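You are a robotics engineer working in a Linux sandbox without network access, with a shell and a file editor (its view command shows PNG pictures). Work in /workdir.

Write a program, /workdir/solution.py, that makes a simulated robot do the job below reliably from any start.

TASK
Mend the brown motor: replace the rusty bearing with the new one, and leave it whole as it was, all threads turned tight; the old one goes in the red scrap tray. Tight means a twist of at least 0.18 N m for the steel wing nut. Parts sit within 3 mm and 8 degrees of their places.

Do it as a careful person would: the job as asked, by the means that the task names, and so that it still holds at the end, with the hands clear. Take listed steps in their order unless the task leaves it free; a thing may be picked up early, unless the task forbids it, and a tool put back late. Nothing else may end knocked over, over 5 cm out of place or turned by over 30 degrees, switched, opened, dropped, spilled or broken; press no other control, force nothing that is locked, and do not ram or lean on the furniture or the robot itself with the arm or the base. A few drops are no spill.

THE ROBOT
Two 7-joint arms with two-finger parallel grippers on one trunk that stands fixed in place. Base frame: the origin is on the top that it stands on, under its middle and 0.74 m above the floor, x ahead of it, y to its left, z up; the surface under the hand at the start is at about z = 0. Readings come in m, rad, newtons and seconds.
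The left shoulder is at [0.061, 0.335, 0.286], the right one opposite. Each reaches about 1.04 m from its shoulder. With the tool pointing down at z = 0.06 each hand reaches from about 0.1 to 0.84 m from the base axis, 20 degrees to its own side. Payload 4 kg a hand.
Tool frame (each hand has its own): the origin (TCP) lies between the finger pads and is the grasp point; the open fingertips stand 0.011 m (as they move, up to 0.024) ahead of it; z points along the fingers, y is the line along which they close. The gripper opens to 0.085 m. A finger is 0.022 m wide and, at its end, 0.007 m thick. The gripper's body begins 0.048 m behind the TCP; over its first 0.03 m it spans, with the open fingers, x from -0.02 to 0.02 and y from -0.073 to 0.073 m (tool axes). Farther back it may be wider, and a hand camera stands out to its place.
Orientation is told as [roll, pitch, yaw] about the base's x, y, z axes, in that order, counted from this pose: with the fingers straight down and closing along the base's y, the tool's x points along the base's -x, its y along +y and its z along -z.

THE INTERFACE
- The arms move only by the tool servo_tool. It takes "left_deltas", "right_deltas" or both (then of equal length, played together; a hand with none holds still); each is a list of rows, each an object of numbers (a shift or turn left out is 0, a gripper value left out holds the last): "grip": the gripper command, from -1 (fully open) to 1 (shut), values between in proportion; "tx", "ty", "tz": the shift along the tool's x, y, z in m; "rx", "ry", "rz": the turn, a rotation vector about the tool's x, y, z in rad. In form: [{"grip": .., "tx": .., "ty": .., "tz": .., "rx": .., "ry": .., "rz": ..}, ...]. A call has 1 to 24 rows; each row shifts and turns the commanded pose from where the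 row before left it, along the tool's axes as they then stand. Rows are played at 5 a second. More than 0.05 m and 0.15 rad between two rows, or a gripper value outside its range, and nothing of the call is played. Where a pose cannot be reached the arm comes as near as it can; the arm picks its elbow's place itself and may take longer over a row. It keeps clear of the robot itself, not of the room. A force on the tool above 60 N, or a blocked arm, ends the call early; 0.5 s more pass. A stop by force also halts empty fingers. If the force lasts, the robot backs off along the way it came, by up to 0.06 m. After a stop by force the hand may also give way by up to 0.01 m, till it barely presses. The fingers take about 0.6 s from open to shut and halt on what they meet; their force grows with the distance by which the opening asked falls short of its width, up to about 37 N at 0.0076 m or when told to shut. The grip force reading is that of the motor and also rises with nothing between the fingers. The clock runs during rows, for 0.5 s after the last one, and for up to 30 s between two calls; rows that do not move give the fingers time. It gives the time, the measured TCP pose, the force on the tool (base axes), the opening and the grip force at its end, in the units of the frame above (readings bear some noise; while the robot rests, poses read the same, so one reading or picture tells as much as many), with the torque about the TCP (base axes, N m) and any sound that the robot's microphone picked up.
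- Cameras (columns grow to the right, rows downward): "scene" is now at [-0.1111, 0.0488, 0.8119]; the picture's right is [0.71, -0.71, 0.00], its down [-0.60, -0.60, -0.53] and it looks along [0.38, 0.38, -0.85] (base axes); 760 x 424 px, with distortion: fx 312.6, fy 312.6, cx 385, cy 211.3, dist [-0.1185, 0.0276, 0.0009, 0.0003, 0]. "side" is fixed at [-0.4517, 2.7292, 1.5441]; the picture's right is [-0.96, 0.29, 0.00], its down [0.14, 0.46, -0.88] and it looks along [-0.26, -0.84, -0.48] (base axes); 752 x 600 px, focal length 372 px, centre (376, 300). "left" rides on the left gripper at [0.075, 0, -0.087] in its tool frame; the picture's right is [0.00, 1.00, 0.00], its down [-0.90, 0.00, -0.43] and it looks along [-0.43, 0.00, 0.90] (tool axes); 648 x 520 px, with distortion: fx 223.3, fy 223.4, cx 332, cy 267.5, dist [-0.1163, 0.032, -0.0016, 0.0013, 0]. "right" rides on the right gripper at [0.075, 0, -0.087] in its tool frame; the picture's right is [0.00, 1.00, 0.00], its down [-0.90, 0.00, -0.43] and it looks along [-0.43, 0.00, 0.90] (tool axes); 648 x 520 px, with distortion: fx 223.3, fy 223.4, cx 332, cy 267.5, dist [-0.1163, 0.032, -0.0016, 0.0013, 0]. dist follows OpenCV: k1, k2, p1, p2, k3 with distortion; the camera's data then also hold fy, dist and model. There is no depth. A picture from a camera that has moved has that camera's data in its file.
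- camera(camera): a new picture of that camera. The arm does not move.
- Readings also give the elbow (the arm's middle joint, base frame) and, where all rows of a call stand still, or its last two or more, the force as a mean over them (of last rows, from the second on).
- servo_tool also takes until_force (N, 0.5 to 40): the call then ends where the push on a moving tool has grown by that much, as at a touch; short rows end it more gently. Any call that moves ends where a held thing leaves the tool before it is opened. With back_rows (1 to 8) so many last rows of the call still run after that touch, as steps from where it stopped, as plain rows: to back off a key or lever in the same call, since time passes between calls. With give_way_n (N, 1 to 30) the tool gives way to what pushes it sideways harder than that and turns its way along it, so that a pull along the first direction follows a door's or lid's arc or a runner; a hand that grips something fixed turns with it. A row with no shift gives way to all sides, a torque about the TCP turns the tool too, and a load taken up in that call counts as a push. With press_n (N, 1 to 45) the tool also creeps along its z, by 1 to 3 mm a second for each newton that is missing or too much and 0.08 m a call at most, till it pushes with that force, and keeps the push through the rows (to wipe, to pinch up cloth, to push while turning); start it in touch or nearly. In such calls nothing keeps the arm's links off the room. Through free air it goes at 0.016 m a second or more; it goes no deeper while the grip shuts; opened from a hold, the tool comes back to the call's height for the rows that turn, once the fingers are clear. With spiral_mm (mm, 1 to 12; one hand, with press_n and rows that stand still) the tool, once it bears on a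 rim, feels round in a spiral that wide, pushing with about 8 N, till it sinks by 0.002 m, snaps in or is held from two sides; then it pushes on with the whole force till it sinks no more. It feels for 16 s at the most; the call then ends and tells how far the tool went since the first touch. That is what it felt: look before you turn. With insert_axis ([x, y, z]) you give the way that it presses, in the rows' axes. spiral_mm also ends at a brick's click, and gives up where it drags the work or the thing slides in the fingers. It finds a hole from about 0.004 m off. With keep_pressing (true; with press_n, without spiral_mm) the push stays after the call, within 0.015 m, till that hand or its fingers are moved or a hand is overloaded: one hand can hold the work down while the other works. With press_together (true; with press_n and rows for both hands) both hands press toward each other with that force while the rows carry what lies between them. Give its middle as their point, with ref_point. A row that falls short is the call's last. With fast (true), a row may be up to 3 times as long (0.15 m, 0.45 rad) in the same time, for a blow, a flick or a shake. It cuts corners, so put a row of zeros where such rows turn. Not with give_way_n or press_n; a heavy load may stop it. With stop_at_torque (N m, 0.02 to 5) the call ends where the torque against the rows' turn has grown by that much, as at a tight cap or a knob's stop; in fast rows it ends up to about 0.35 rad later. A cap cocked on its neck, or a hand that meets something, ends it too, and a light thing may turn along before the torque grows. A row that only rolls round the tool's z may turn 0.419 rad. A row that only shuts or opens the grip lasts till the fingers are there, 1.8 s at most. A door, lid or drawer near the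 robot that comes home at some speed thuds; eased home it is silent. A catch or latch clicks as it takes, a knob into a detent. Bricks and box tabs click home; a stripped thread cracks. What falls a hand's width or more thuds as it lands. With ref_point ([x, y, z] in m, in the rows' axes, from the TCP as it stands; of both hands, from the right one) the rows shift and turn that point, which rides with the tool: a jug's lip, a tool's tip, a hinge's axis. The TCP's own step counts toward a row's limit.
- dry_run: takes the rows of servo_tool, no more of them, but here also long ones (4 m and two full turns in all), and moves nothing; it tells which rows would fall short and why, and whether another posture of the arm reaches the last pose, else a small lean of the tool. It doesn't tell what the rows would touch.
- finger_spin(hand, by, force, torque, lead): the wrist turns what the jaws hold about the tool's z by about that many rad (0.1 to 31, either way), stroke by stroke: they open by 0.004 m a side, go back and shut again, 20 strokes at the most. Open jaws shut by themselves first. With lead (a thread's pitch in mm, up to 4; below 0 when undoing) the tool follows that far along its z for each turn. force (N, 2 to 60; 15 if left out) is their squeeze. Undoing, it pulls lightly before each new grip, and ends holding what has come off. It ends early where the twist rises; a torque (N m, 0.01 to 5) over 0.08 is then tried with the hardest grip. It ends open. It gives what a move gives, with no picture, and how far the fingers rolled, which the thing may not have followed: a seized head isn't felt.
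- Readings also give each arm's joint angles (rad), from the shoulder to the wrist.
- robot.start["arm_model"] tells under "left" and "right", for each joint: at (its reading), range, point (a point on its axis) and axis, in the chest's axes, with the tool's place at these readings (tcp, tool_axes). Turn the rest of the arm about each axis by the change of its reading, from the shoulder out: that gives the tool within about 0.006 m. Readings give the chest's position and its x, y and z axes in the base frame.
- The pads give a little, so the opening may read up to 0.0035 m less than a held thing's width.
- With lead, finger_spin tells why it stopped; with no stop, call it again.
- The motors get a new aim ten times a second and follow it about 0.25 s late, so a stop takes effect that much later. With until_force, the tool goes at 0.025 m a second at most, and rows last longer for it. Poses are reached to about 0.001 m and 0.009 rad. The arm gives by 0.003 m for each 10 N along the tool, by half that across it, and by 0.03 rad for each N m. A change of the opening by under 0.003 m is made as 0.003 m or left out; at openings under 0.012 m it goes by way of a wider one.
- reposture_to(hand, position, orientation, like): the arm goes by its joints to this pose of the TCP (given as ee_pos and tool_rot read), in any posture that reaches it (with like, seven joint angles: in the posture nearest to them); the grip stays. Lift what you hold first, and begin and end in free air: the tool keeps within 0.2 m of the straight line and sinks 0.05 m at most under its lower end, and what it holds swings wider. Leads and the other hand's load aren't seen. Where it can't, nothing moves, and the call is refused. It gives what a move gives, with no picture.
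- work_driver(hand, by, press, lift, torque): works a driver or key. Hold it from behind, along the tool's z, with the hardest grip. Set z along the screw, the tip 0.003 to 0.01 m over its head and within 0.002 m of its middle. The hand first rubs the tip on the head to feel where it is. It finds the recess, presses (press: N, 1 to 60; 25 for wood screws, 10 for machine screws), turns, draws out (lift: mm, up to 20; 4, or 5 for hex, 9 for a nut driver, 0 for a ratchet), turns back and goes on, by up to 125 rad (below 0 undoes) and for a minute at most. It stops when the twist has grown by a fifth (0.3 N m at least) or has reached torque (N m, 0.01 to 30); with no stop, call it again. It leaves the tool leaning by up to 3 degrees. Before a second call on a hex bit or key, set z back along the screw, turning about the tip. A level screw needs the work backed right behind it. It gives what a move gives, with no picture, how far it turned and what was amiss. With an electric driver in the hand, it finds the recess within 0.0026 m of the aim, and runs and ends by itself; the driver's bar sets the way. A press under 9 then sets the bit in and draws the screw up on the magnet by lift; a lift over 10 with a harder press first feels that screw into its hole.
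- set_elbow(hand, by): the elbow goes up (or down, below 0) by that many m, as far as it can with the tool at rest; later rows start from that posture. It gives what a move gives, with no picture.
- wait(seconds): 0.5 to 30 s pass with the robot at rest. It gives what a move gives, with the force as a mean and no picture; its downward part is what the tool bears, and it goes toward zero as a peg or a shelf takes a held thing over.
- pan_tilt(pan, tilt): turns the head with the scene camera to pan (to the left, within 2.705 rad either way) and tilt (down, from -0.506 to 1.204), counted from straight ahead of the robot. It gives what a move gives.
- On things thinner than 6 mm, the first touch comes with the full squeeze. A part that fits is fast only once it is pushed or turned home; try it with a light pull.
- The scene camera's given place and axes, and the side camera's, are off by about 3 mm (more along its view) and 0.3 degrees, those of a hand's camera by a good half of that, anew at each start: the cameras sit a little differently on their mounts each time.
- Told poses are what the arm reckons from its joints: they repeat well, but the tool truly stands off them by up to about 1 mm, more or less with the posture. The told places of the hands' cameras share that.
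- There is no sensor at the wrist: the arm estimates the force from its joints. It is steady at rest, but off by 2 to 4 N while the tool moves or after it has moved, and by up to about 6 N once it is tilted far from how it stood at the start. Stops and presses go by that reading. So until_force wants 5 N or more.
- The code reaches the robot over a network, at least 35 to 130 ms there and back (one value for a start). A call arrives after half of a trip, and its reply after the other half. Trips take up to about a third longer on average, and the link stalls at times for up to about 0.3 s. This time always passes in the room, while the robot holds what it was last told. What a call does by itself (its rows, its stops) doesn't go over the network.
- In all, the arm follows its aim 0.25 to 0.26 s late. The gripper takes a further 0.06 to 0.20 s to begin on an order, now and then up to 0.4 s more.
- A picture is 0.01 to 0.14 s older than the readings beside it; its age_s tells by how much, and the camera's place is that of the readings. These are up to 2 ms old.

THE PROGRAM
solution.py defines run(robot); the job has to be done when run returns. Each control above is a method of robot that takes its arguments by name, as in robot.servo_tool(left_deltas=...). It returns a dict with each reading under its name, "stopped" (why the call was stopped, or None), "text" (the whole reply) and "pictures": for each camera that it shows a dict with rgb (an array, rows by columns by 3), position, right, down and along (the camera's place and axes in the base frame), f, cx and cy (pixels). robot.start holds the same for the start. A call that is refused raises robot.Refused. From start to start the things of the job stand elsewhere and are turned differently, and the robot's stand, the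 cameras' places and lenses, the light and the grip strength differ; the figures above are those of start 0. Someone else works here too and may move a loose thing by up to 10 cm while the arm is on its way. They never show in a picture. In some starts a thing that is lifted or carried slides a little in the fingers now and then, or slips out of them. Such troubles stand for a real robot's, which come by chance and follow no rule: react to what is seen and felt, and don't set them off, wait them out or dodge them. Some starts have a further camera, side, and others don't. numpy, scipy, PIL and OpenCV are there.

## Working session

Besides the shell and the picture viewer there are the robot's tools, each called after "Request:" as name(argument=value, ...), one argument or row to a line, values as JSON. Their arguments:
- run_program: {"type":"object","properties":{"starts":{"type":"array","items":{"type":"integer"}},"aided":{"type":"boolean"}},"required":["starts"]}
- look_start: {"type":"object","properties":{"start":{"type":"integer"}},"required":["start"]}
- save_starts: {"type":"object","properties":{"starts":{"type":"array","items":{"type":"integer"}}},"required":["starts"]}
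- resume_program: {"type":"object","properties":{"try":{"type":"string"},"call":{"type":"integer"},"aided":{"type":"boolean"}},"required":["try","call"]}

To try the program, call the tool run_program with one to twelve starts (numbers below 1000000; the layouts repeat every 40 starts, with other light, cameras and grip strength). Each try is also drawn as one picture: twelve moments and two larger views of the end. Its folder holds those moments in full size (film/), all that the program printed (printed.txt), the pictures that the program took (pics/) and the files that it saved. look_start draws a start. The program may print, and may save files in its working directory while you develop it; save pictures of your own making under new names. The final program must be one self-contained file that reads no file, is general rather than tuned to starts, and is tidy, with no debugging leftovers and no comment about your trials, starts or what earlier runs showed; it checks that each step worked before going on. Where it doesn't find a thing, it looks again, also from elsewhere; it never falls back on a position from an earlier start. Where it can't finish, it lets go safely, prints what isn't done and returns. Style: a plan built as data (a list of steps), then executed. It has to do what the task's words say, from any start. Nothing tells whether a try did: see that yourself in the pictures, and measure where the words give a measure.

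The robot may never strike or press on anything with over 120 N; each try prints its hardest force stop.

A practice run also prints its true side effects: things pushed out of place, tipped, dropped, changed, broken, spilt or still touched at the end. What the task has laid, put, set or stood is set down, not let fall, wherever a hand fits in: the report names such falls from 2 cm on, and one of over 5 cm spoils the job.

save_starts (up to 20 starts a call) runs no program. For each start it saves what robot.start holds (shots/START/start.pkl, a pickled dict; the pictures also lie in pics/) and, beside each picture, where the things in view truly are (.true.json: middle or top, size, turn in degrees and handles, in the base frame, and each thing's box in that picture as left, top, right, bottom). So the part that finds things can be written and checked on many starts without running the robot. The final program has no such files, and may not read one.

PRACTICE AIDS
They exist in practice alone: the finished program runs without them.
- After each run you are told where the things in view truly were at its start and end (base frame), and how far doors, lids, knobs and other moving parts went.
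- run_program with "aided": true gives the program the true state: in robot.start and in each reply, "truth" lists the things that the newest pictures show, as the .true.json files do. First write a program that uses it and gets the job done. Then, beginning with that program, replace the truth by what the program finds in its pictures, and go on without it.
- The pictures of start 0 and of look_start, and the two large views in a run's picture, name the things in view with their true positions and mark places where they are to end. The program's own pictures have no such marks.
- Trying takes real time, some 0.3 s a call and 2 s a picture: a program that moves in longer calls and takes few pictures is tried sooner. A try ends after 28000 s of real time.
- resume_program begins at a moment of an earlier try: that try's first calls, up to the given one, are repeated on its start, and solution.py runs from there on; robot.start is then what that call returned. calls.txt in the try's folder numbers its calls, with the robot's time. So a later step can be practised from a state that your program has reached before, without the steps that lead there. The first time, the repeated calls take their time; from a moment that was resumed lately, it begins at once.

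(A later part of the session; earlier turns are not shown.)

Request:
run_program(
  starts=[5,11,15,19,30,7,8,14],
  aided=true,
)

```text
start 5: the program ran to its end; ended at 265 s after 158 calls; force stops 0; side effects: none; picture: runs/018_start5/film.png
truly, at the start (base frame, m): new bearing middle [0.324, 0.588, 0.015], turned 131.0 degrees; motor top cover middle [0.484, 0.555, 0.072], turned -135.0 degrees; cream canopy middle [0.484, 0.555, 0.108], turned -135.0 degrees; steel wing nut middle [0.546, 0.494, 0.06], turned -135.0 degrees; steel wing nut middle [0.507, 0.639, 0.06], turned -135.0 degrees; steel wing nut middle [0.401, 0.533, 0.06], turned -135.0 degrees; red scrap tray top [0.318, 0.408, 0.013], turned 65.0 degrees; blue work t-shirt middle [0.258, 0.078, 0.044], its own corners (two of the hem, then the upper outer ends) [[0.186, 0.139, 0.003], [0.278, 0.084, 0.002], [0.113, 0.047, 0.012], [0.252, 0.168, 0.001]], the middle of its top edge [0.313, -0.021, 0.004], 12% lying open; ceiling fan motor middle [0.484, 0.555, 0.071], turned -135.0 degrees; red scrap tray middle [0.318, 0.408, 0.02], turned 65.0 degrees; ceiling fan job board middle [0.495, 0.544, 0.016], turned -135.0 degrees; bright starting coil middle [0.152, -0.11, 0.034], turned -45.0 degrees; ceiling fan leaflet middle [0.729, 0.337, 0.133], turned -138.0 degrees; dark running coil middle [0.103, -0.06, 0.034], turned -45.0 degrees
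truly, at the end (base frame, m): new bearing middle [0.324, 0.588, 0.015], turned 131.0 degrees; motor top cover middle [0.484, 0.555, 0.072], turned -135.0 degrees; cream canopy middle [0.452, 0.359, 0.021], turned 142.0 degrees; steel wing nut middle [0.546, 0.494, 0.06], turned -135.0 degrees; steel wing nut middle [0.507, 0.638, 0.066], turned -104.0 degrees; steel wing nut middle [0.401, 0.532, 0.06], turned -135.0 degrees; red scrap tray top [0.318, 0.408, 0.013], turned 65.0 degrees; ceiling fan motor middle [0.485, 0.555, 0.071], turned -135.0 degrees; ceiling fan job board middle [0.495, 0.544, 0.016], turned -135.0 degrees; blue work t-shirt middle [0.258, 0.078, 0.044], its own corners (two of the hem, then the upper outer ends) [[0.186, 0.139, 0.003], [0.278, 0.084, 0.002], [0.113, 0.047, 0.012], [0.252, 0.168, 0.001]], the middle of its top edge [0.313, -0.021, 0.004], 12% lying open; red scrap tray middle [0.318, 0.408, 0.02], turned 65.0 degrees; ceiling fan leaflet middle [0.729, 0.337, 0.133], turned -138.0 degrees; bright starting coil middle [0.152, -0.11, 0.034], turned -45.0 degrees; dark running coil middle [0.103, -0.06, 0.034], turned -45.0 degrees
take the canopy off: CHAOS: the held thing left the tool
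freeing the hand: the canopy slipped out
take the first wing nut off: there is no room for the cover
freeing the hand: there is no room for the cover
freeing the hand: there is no room for the cover
freeing the hand: there is no room for the cover
freeing the hand: there is no room for the cover
freeing the hand: there is no room for the cover
Not done: take the first wing nut off; take the second wing nut off; take the third wing nut off; look for roo

start 11: the program ran to its end; ended at 739 s after 420 calls; force stops 0; side effects: none; picture: runs/018_start11/film.png
truly, at the start (base frame, m): new bearing middle [0.366, 0.522, 0.015], turned -122.0 degrees; motor top cover middle [0.52, 0.59, 0.072], turned -135.0 degrees; cream canopy middle [0.52, 0.59, 0.108], turned -135.0 degrees; steel wing nut middle [0.581, 0.529, 0.06], turned -135.0 degrees; steel wing nut middle [0.542, 0.674, 0.06], turned -135.0 degrees; steel wing nut middle [0.436, 0.568, 0.06], turned -135.0 degrees; red scrap tray top [0.262, 0.452, 0.013], turned -135.0 degrees; blue work t-shirt middle [0.293, 0.114, 0.044], its own corners (two of the hem, then the upper outer ends) [[0.222, 0.174, 0.003], [0.313, 0.119, 0.002], [0.148, 0.083, 0.012], [0.287, 0.204, 0.001]], the middle of its top edge [0.348, 0.014, 0.004], 12% lying open; ceiling fan motor middle [0.52, 0.59, 0.071], turned -135.0 degrees; bright starting coil middle [0.187, -0.074, 0.034], turned -45.0 degrees; red scrap tray middle [0.262, 0.452, 0.02], turned -135.0 degrees; dark running coil middle [0.138, -0.025, 0.034], turned -45.0 degrees; ceiling fan job board middle [0.53, 0.58, 0.016], turned -135.0 degrees; dark running coil middle [0.152, -0.11, 0.034], turned -45.0 degrees; bright starting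 coil middle [0.103, -0.06, 0.034], turned -45.0 degrees; bright starting coil middle [0.117, -0.145, 0.034], turned -45.0 degrees
truly, at the end (base frame, m): new bearing middle [0.519, 0.589, 0.074], turned -114.0 degrees; motor top cover middle [0.502, 0.534, 0.108], turned -140.0 degrees; cream canopy middle [0.593, 0.743, 0.021], turned -135.0 degrees; steel wing nut middle [0.68, 0.594, 0.018], turned 168.0 degrees; steel wing nut middle [0.63, 0.68, 0.018], turned 165.0 degrees; steel wing nut middle [0.374, 0.586, 0.018], turned 168.0 degrees; rusty bearing middle [0.266, 0.454, 0.019], turned -90.0 degrees; red scrap tray top [0.262, 0.452, 0.013], turned -135.0 degrees; ceiling fan motor middle [0.519, 0.589, 0.071], turned -134.0 degrees; ceiling fan job board middle [0.53, 0.579, 0.016], turned -135.0 degrees; blue work t-shirt middle [0.293, 0.114, 0.044], its own corners (two of the hem, then the upper outer ends) [[0.222, 0.174, 0.003], [0.313, 0.119, 0.002], [0.148, 0.083, 0.012], [0.287, 0.204, 0.001]], the middle of its top edge [0.348, 0.014, 0.004], 12% lying open; red scrap tray middle [0.262, 0.452, 0.02], turned -135.0 degrees; bright starting coil middle [0.187, -0.074, 0.034], turned -45.0 degrees; dark running coil middle [0.138, -0.025, 0.034], turned -45.0 degrees; dark running coil middle [0.152, -0.11, 0.034], turned -45.0 degrees; bright starting coil middle [0.103, -0.06, 0.034], turned -45.0 degrees
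take the first wing nut off: CHAOS: the held thing left the tool
freeing the hand: the first wing nut slipped out
take the cover off: CHAOS: the held thing left the tool
freeing the hand: the cover slipped out
lay the rusty bearing in the red tray: CHAOS: the held thing left the tool
freeing the hand: the rusty bearing slipped out
put the cover back: the fingers missed the cover
put the cover back: CHAOS: the held thing left the tool
freeing the hand: the cover slipped out
put the cover back: the motor is not to be seen where it was
put the cover back: the motor is not to be seen where it was
put the cover back: the motor is not to be seen where it was
Not done: put the cover back; set the first wing nut on its stud; turn the first wing nut tight; set the secon

start 15: the program ran to its end; ended at 922 s after 563 calls; force stops 0; side effects: none; picture: runs/018_start15/film.png
truly, at the start (base frame, m): new bearing middle [0.554, 0.414, 0.015], turned 85.0 degrees; motor top cover middle [0.449, 0.52, 0.072], turned -135.0 degrees; cream canopy middle [0.449, 0.52, 0.108], turned -135.0 degrees; steel wing nut middle [0.51, 0.458, 0.06], turned -135.0 degrees; steel wing nut middle [0.472, 0.603, 0.06], turned -135.0 degrees; steel wing nut middle [0.366, 0.497, 0.06], turned -135.0 degrees; red scrap tray top [0.29, 0.366, 0.013], turned -133.0 degrees; blue work t-shirt middle [0.222, 0.043, 0.044], its own corners (two of the hem, then the upper outer ends) [[0.151, 0.104, 0.003], [0.243, 0.049, 0.002], [0.077, 0.012, 0.012], [0.216, 0.133, 0.001]], the middle of its top edge [0.277, -0.056, 0.004], 12% lying open; ceiling fan motor middle [0.449, 0.52, 0.071], turned -135.0 degrees; ceiling fan job board middle [0.46, 0.509, 0.016], turned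 -135.0 degrees; bright starting coil middle [0.117, -0.145, 0.034], turned -45.0 degrees; red scrap tray middle [0.29, 0.366, 0.02], turned -133.0 degrees; dark running coil middle [0.081, -0.18, 0.034], turned -45.0 degrees; ceiling fan leaflet middle [0.681, 0.281, 0.133], turned -140.0 degrees
truly, at the end (base frame, m): new bearing middle [0.553, 0.414, 0.015], turned 85.0 degrees; motor top cover middle [0.495, 0.551, 0.108], turned -147.0 degrees; cream canopy middle [0.432, 0.327, 0.021], turned -119.0 degrees; steel wing nut middle [0.595, 0.486, 0.018], turned 163.0 degrees; steel wing nut middle [0.563, 0.609, 0.018], turned 166.0 degrees; steel wing nut middle [0.623, 0.545, 0.018], turned 173.0 degrees; rusty bearing middle [0.446, 0.519, 0.074], turned -135.0 degrees; red scrap tray top [0.289, 0.366, 0.013], turned -133.0 degrees; blue work t-shirt middle [0.222, 0.043, 0.044], its own corners (two of the hem, then the upper outer ends) [[0.151, 0.104, 0.003], [0.243, 0.049, 0.002], [0.077, 0.012, 0.012], [0.216, 0.133, 0.001]], the middle of its top edge [0.277, -0.056, 0.004], 12% lying open; ceiling fan motor middle [0.446, 0.519, 0.071], turned -136.0 degrees; ceiling fan job board middle [0.459, 0.509, 0.016], turned -135.0 degrees; ceiling fan leaflet middle [0.681, 0.281, 0.133], turned -140.0 degrees; bright starting coil middle [0.117, -0.145, 0.034], turned -45.0 degrees; dark running coil middle [0.081, -0.18, 0.034], turned -45.0 degrees; red scrap tray middle [0.289, 0.366, 0.02], turned -133.0 degrees
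take the canopy off: CHAOS: the held thing left the tool
freeing the hand: the canopy slipped out
take the first wing nut off: CHAOS: the held thing left the tool
freeing the hand: the first wing nut slipped out
take the cover off: CHAOS: the held thing left the tool
freeing the hand: the cover slipped out
take the cover off: the cover is not to be found
take the cover off: the cover is not to be found
take the cover off: the cover is not to be found
take the cover off: the cover is not to be found
Not done: take the cover off; lay the rusty bearing in the red tray; fit the new bearing; put the cover back;

start 19: the program ran to its end; ended at 697 s after 362 calls; force stops 0; side effects: none; picture: runs/018_start19/film.png
truly, at the start (base frame, m): new bearing middle [0.374, 0.675, 0.012], turned 29.0 degrees; motor top cover middle [0.484, 0.555, 0.072], turned -135.0 degrees; cream canopy middle [0.484, 0.555, 0.108], turned -135.0 degrees; steel wing nut middle [0.546, 0.494, 0.06], turned -135.0 degrees; steel wing nut middle [0.507, 0.639, 0.06], turned -135.0 degrees; steel wing nut middle [0.401, 0.533, 0.06], turned -135.0 degrees; red scrap tray top [0.238, 0.424, 0.013], turned -154.0 degrees; blue work t-shirt middle [0.258, 0.078, 0.044], its own corners (two of the hem, then the upper outer ends) [[0.186, 0.139, 0.003], [0.278, 0.084, 0.002], [0.113, 0.047, 0.012], [0.252, 0.168, 0.001]], the middle of its top edge [0.313, -0.021, 0.004], 12% lying open; ceiling fan motor middle [0.484, 0.555, 0.071], turned -135.0 degrees; red scrap tray middle [0.238, 0.424, 0.02], turned -154.0 degrees; bright starting coil middle [0.152, -0.11, 0.034], turned -45.0 degrees; dark running coil middle [0.103, -0.06, 0.034], turned -45.0 degrees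; ceiling fan job board middle [0.495, 0.544, 0.016], turned -135.0 degrees; dark running coil middle [0.117, -0.145, 0.034], turned -45.0 degrees
truly, at the end (base frame, m): new bearing middle [0.374, 0.676, 0.011], turned 29.0 degrees; motor top cover middle [0.408, 0.328, 0.033], turned -134.0 degrees; cream canopy middle [0.629, 0.661, 0.021], turned -138.0 degrees; steel wing nut middle [0.652, 0.571, 0.018], turned -169.0 degrees; steel wing nut middle [0.551, 0.709, 0.018], turned -169.0 degrees; steel wing nut middle [0.415, 0.465, 0.018], turned -175.0 degrees; rusty bearing middle [0.413, 0.512, 0.054], turned -148.0 degrees; red scrap tray top [0.239, 0.423, 0.013], turned -154.0 degrees; ceiling fan motor middle [0.486, 0.553, 0.071], turned -134.0 degrees; ceiling fan job board middle [0.496, 0.544, 0.016], turned -135.0 degrees; red scrap tray middle [0.239, 0.423, 0.02], turned -154.0 degrees; blue work t-shirt middle [0.258, 0.078, 0.044], its own corners (two of the hem, then the upper outer ends) [[0.186, 0.139, 0.003], [0.278, 0.084, 0.002], [0.113, 0.047, 0.012], [0.252, 0.168, 0.001]], the middle of its top edge [0.313, -0.021, 0.004], 12% lying open; bright starting coil middle [0.152, -0.11, 0.034], turned -45.0 degrees; ceiling fan leaflet middle [0.757, 0.329, 0.133], turned -140.0 degrees; dark running coil middle [0.103, -0.06, 0.034], turned -45.0 degrees; dark running coil middle [0.117, -0.145, 0.034], turned -45.0 degrees
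take the canopy off: CHAOS: the held thing left the tool
freeing the hand: the canopy slipped out
take the cover off: CHAOS: the held thing left the tool
freeing the hand: the cover slipped out
lay the rusty bearing in the red tray: CHAOS: the held thing left the tool
freeing the hand: the rusty bearing slipped out
lay the rusty bearing in the red tray: the fingers missed the rusty bearing
lay the rusty bearing in the red tray: the fingers missed the rusty bearing
lay the rusty bearing in the red tray: the fingers missed the rusty bearing
lay the rusty bearing in the red tray: the fingers missed the rusty bearing
Not done: lay the rusty bearing in the red tray; fit the new bearing; put the cover back; set the first wing n

start 30: the program ran to its end; ended at 1324 s after 722 calls; force stops 0; side effects: none; picture: runs/018_start30/film.png
truly, at the start (base frame, m): new bearing middle [0.392, 0.686, 0.013], turned 175.0 degrees; motor top cover middle [0.484, 0.555, 0.072], turned -135.0 degrees; cream canopy middle [0.484, 0.555, 0.108], turned -135.0 degrees; steel wing nut middle [0.546, 0.494, 0.06], turned -135.0 degrees; steel wing nut middle [0.507, 0.639, 0.06], turned -135.0 degrees; steel wing nut middle [0.401, 0.533, 0.06], turned -135.0 degrees; red scrap tray top [0.214, 0.453, 0.013], turned -30.0 degrees; blue work t-shirt middle [0.258, 0.078, 0.044], its own corners (two of the hem, then the upper outer ends) [[0.186, 0.139, 0.003], [0.278, 0.084, 0.002], [0.113, 0.047, 0.012], [0.252, 0.168, 0.001]], the middle of its top edge [0.313, -0.021, 0.004], 12% lying open; ceiling fan motor middle [0.484, 0.555, 0.071], turned -135.0 degrees; red scrap tray middle [0.214, 0.453, 0.02], turned -30.0 degrees; ceiling fan job board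 middle [0.495, 0.544, 0.016], turned -135.0 degrees; bright starting coil middle [0.152, -0.11, 0.034], turned -45.0 degrees; dark running coil middle [0.103, -0.06, 0.034], turned -45.0 degrees; dark running coil middle [0.117, -0.145, 0.034], turned -45.0 degrees; bright starting coil middle [0.067, -0.095, 0.034], turned -45.0 degrees
truly, at the end (base frame, m): new bearing middle [0.484, 0.554, 0.074], turned 172.0 degrees; motor top cover middle [0.483, 0.554, 0.072], turned -135.0 degrees; cream canopy middle [0.484, 0.553, 0.108], turned -142.0 degrees; steel wing nut middle [0.545, 0.493, 0.06], turned 154.0 degrees; steel wing nut middle [0.506, 0.637, 0.06], turned 144.0 degrees; steel wing nut middle [0.4, 0.532, 0.06], turned 153.0 degrees; rusty bearing middle [0.218, 0.453, 0.019], turned -70.0 degrees; red scrap tray top [0.214, 0.452, 0.013], turned -30.0 degrees; ceiling fan motor middle [0.484, 0.554, 0.071], turned -135.0 degrees; ceiling fan job board middle [0.495, 0.544, 0.016], turned -135.0 degrees; blue work t-shirt middle [0.258, 0.078, 0.044], its own corners (two of the hem, then the upper outer ends) [[0.186, 0.139, 0.003], [0.278, 0.084, 0.002], [0.113, 0.047, 0.012], [0.252, 0.168, 0.001]], the middle of its top edge [0.313, -0.021, 0.004], 12% lying open; ceiling fan leaflet middle [0.684, 0.301, 0.133], turned -133.0 degrees; red scrap tray middle [0.214, 0.452, 0.02], turned -30.0 degrees; bright starting coil middle [0.152, -0.11, 0.034], turned -45.0 degrees; dark running coil middle [0.103, -0.06, 0.034], turned -45.0 degrees; dark running coil middle [0.117, -0.145, 0.034], turned -45.0 degrees
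take the canopy off: CHAOS: the held thing left the tool
freeing the hand: the canopy slipped out
take the third wing nut off: CHAOS: the held thing left the tool
freeing the hand: the third wing nut slipped out
take the cover off: CHAOS: the held thing left the tool
freeing the hand: the cover slipped out
lay the rusty bearing in the red tray: CHAOS: the held thing left the tool
freeing the hand: the rusty bearing slipped out
The motor is mended.

start 7: the program ran to its end; ended at 1155 s after 590 calls; force stops 0; side effects: none; picture: runs/018_start7/film.png
truly, at the start (base frame, m): new bearing middle [0.344, 0.435, 0.015], turned 0.0 degrees; motor top cover middle [0.484, 0.555, 0.072], turned -135.0 degrees; cream canopy middle [0.484, 0.555, 0.108], turned -135.0 degrees; steel wing nut middle [0.546, 0.494, 0.06], turned -135.0 degrees; steel wing nut middle [0.507, 0.639, 0.06], turned -135.0 degrees; steel wing nut middle [0.401, 0.533, 0.06], turned -135.0 degrees; red scrap tray top [0.226, 0.417, 0.013], turned -135.0 degrees; blue work t-shirt middle [0.258, 0.078, 0.044], its own corners (two of the hem, then the upper outer ends) [[0.186, 0.139, 0.003], [0.278, 0.084, 0.002], [0.113, 0.047, 0.012], [0.252, 0.168, 0.001]], the middle of its top edge [0.313, -0.021, 0.004], 12% lying open; ceiling fan motor middle [0.484, 0.555, 0.071], turned -135.0 degrees; ceiling fan job board middle [0.495, 0.544, 0.016], turned -135.0 degrees; red scrap tray middle [0.226, 0.417, 0.02], turned -135.0 degrees; bright starting coil middle [0.152, -0.11, 0.034], turned -45.0 degrees; dark running coil middle [0.103, -0.06, 0.034], turned -45.0 degrees; ceiling fan leaflet middle [0.763, 0.348, 0.133], turned -134.0 degrees; dark running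 coil middle [0.117, -0.145, 0.034], turned -45.0 degrees
truly, at the end (base frame, m): motor top cover middle [0.483, 0.555, 0.072], turned -136.0 degrees; cream canopy middle [0.484, 0.556, 0.108], turned -139.0 degrees; steel wing nut middle [0.544, 0.493, 0.06], turned 157.0 degrees; steel wing nut middle [0.507, 0.638, 0.06], turned 157.0 degrees; steel wing nut middle [0.399, 0.534, 0.06], turned 158.0 degrees; rusty bearing middle [0.231, 0.42, 0.019], turned -118.0 degrees; red scrap tray top [0.226, 0.417, 0.013], turned -135.0 degrees; ceiling fan motor middle [0.483, 0.555, 0.071], turned -136.0 degrees; ceiling fan job board middle [0.495, 0.544, 0.016], turned -135.0 degrees; blue work t-shirt middle [0.258, 0.078, 0.044], its own corners (two of the hem, then the upper outer ends) [[0.186, 0.139, 0.003], [0.278, 0.084, 0.002], [0.113, 0.047, 0.012], [0.252, 0.168, 0.001]], the middle of its top edge [0.313, -0.021, 0.004], 12% lying open; red scrap tray middle [0.226, 0.417, 0.02], turned -135.0 degrees; ceiling fan leaflet middle [0.763, 0.348, 0.133], turned -134.0 degrees; bright starting coil middle [0.152, -0.11, 0.034], turned -45.0 degrees; dark running coil middle [0.103, -0.06, 0.034], turned -45.0 degrees; dark running coil middle [0.117, -0.145, 0.034], turned -45.0 degrees
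put the cover back: CHAOS: the held thing left the tool
freeing the hand: the cover slipped out
The motor is mended.

start 8: the program ran to its end; ended at 1226 s after 601 calls; force stops 0; side effects: none; picture: runs/018_start8/film.png
truly, at the start (base frame, m): new bearing middle [0.545, 0.412, 0.015], turned -161.0 degrees; motor top cover middle [0.484, 0.555, 0.072], turned -135.0 degrees; cream canopy middle [0.484, 0.555, 0.108], turned -135.0 degrees; steel wing nut middle [0.546, 0.494, 0.06], turned -135.0 degrees; steel wing nut middle [0.507, 0.639, 0.06], turned -135.0 degrees; steel wing nut middle [0.401, 0.533, 0.06], turned -135.0 degrees; red scrap tray top [0.247, 0.445, 0.013], turned -126.0 degrees; blue work t-shirt middle [0.258, 0.078, 0.044], its own corners (two of the hem, then the upper outer ends) [[0.186, 0.139, 0.003], [0.278, 0.084, 0.002], [0.113, 0.047, 0.012], [0.252, 0.168, 0.001]], the middle of its top edge [0.313, -0.021, 0.004], 12% lying open; ceiling fan motor middle [0.484, 0.555, 0.071], turned -135.0 degrees; ceiling fan job board middle [0.495, 0.544, 0.016], turned -135.0 degrees; red scrap tray middle [0.247, 0.445, 0.02], turned -126.0 degrees; bright starting coil middle [0.152, -0.11, 0.034], turned -45.0 degrees; ceiling fan leaflet middle [0.757, 0.346, 0.133], turned -143.0 degrees; dark running coil middle [0.103, -0.06, 0.034], turned -45.0 degrees; dark running coil middle [0.117, -0.145, 0.034], turned -45.0 degrees
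truly, at the end (base frame, m): new bearing middle [0.483, 0.555, 0.074], turned -154.0 degrees; motor top cover middle [0.483, 0.555, 0.072], turned -135.0 degrees; cream canopy middle [0.484, 0.555, 0.108], turned -136.0 degrees; steel wing nut middle [0.545, 0.494, 0.06], turned 159.0 degrees; steel wing nut middle [0.505, 0.639, 0.06], turned 141.0 degrees; steel wing nut middle [0.4, 0.532, 0.06], turned 135.0 degrees; rusty bearing middle [0.257, 0.45, 0.019], turned -114.0 degrees; red scrap tray top [0.247, 0.445, 0.013], turned -126.0 degrees; ceiling fan motor middle [0.483, 0.555, 0.071], turned -135.0 degrees; ceiling fan job board middle [0.495, 0.544, 0.016], turned -135.0 degrees; blue work t-shirt middle [0.258, 0.078, 0.044], its own corners (two of the hem, then the upper outer ends) [[0.186, 0.139, 0.003], [0.278, 0.084, 0.002], [0.113, 0.047, 0.012], [0.252, 0.168, 0.001]], the middle of its top edge [0.313, -0.021, 0.004], 12% lying open; red scrap tray middle [0.247, 0.445, 0.02], turned -126.0 degrees; ceiling fan leaflet middle [0.757, 0.346, 0.133], turned -143.0 degrees; bright starting coil middle [0.152, -0.11, 0.034], turned -45.0 degrees; dark running coil middle [0.103, -0.06, 0.034], turned -45.0 degrees; dark running coil middle [0.117, -0.145, 0.034], turned -45.0 degrees
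fit the new bearing: the fingers missed the new bearing
The motor is mended.

start 14: the program ran to its end; ended at 682 s after 367 calls; force stops 0; side effects: none; picture: runs/018_start14/film.png
truly, at the start (base frame, m): new bearing middle [0.628, 0.492, 0.015], turned 83.0 degrees; motor top cover middle [0.52, 0.59, 0.072], turned -135.0 degrees; cream canopy middle [0.52, 0.59, 0.108], turned -135.0 degrees; steel wing nut middle [0.581, 0.529, 0.06], turned -135.0 degrees; steel wing nut middle [0.542, 0.674, 0.06], turned -135.0 degrees; steel wing nut middle [0.436, 0.568, 0.06], turned -135.0 degrees; red scrap tray top [0.31, 0.455, 0.013], turned 136.0 degrees; blue work t-shirt middle [0.293, 0.114, 0.044], its own corners (two of the hem, then the upper outer ends) [[0.222, 0.174, 0.003], [0.313, 0.119, 0.002], [0.148, 0.083, 0.012], [0.287, 0.204, 0.001]], the middle of its top edge [0.348, 0.014, 0.004], 12% lying open; bright starting coil middle [0.187, -0.074, 0.034], turned -45.0 degrees; red scrap tray middle [0.31, 0.455, 0.02], turned 136.0 degrees; ceiling fan motor middle [0.52, 0.59, 0.071], turned -135.0 degrees; dark running coil middle [0.138, -0.025, 0.034], turned -45.0 degrees; dark running coil middle [0.152, -0.11, 0.034], turned -45.0 degrees; ceiling fan job board middle [0.53, 0.58, 0.016], turned -135.0 degrees; bright starting coil middle [0.103, -0.06, 0.034], turned -45.0 degrees; bright starting coil middle [0.117, -0.145, 0.034], turned -45.0 degrees
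truly, at the end (base frame, m): new bearing middle [0.522, 0.59, 0.074], turned 88.0 degrees; motor top cover middle [0.522, 0.59, 0.072], turned -135.0 degrees; cream canopy middle [0.592, 0.744, 0.021], turned -136.0 degrees; steel wing nut middle [0.673, 0.598, 0.018], turned 178.0 degrees; steel wing nut middle [0.635, 0.685, 0.018], turned -18.0 degrees; steel wing nut middle [0.402, 0.506, 0.018], turned 162.0 degrees; rusty bearing middle [0.317, 0.457, 0.019], turned -113.0 degrees; red scrap tray top [0.311, 0.455, 0.013], turned 136.0 degrees; ceiling fan motor middle [0.522, 0.59, 0.071], turned -135.0 degrees; ceiling fan job board middle [0.531, 0.58, 0.016], turned -135.0 degrees; red scrap tray middle [0.311, 0.455, 0.02], turned 136.0 degrees; blue work t-shirt middle [0.293, 0.114, 0.044], its own corners (two of the hem, then the upper outer ends) [[0.222, 0.174, 0.003], [0.313, 0.119, 0.002], [0.148, 0.083, 0.012], [0.287, 0.204, 0.001]], the middle of its top edge [0.348, 0.014, 0.004], 12% lying open; bright starting coil middle [0.187, -0.074, 0.034], turned -45.0 degrees; dark running coil middle [0.138, -0.025, 0.034], turned -45.0 degrees; dark running coil middle [0.152, -0.11, 0.034], turned -45.0 degrees; ceiling fan leaflet middle [0.767, 0.394, 0.133], turned -135.0 degrees
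put the cover back: CHAOS: the held thing left the tool
freeing the hand: the cover slipped out
put the cover back: the motor is not to be seen where it was
put the cover back: the motor is not to be seen where it was
put the cover back: the motor is not to be seen where it was
put the cover back: the motor is not to be seen where it was
Not done: put the cover back; set the first wing nut on its stud; turn the first wing nut tight; set the secon
```

```bash
cd /workdir && ls && wc -l src/*.py && cat build.sh brief.sh sec.sh
```

```text
all.txt
body.py
brief.sh
build.sh
dev
lg.sh
lib0.py
mont.py
pics
runs
sec.sh
shots
solution.py
src
src_bak4
start0
tr.py
v
  459 src/a_vision.py
  170 src/b_hand.py
  786 src/c_job.py
  102 src/z_dev.py
 1517 total
#!/bin/bash
cd /workdir
cat src/a_vision.py src/b_hand.py src/c_job.py > solution.py
[ "$1" = dev ] && cat src/z_dev.py >> solution.py
[ -n "$2" ] && cat "$2" >> solution.py
python3 -c "import ast;ast.parse(open('solution.py').read())" && wc -l solution.py
#!/bin/bash
# brief.sh run : steps, recovery ops and truth changes
grep -E '^STEP|^!!|^DROP|^READY|^UNDER|>pinch|>stand_up|>draw_out|hemmed.*True|CHAOS|T:' runs/$1/log.txt | sed -E 's/^  #([0-9]+) .* T:/   #\1 T:/; s/ rel\[[^]]*\]//g; s/\.0([] ])/\1/g; s/ at call//; s/ cpu.*//; s/first wing nut/nut/' | cut -c1-${2:-130}
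#!/bin/bash
# sec.sh run pattern [maxlines] : log of one step
awk -v p="$2" '/^STEP/{on=($0~p)} on' runs/$1/log.txt | cut -c1-${4:-190} | head -${3:-200}
```

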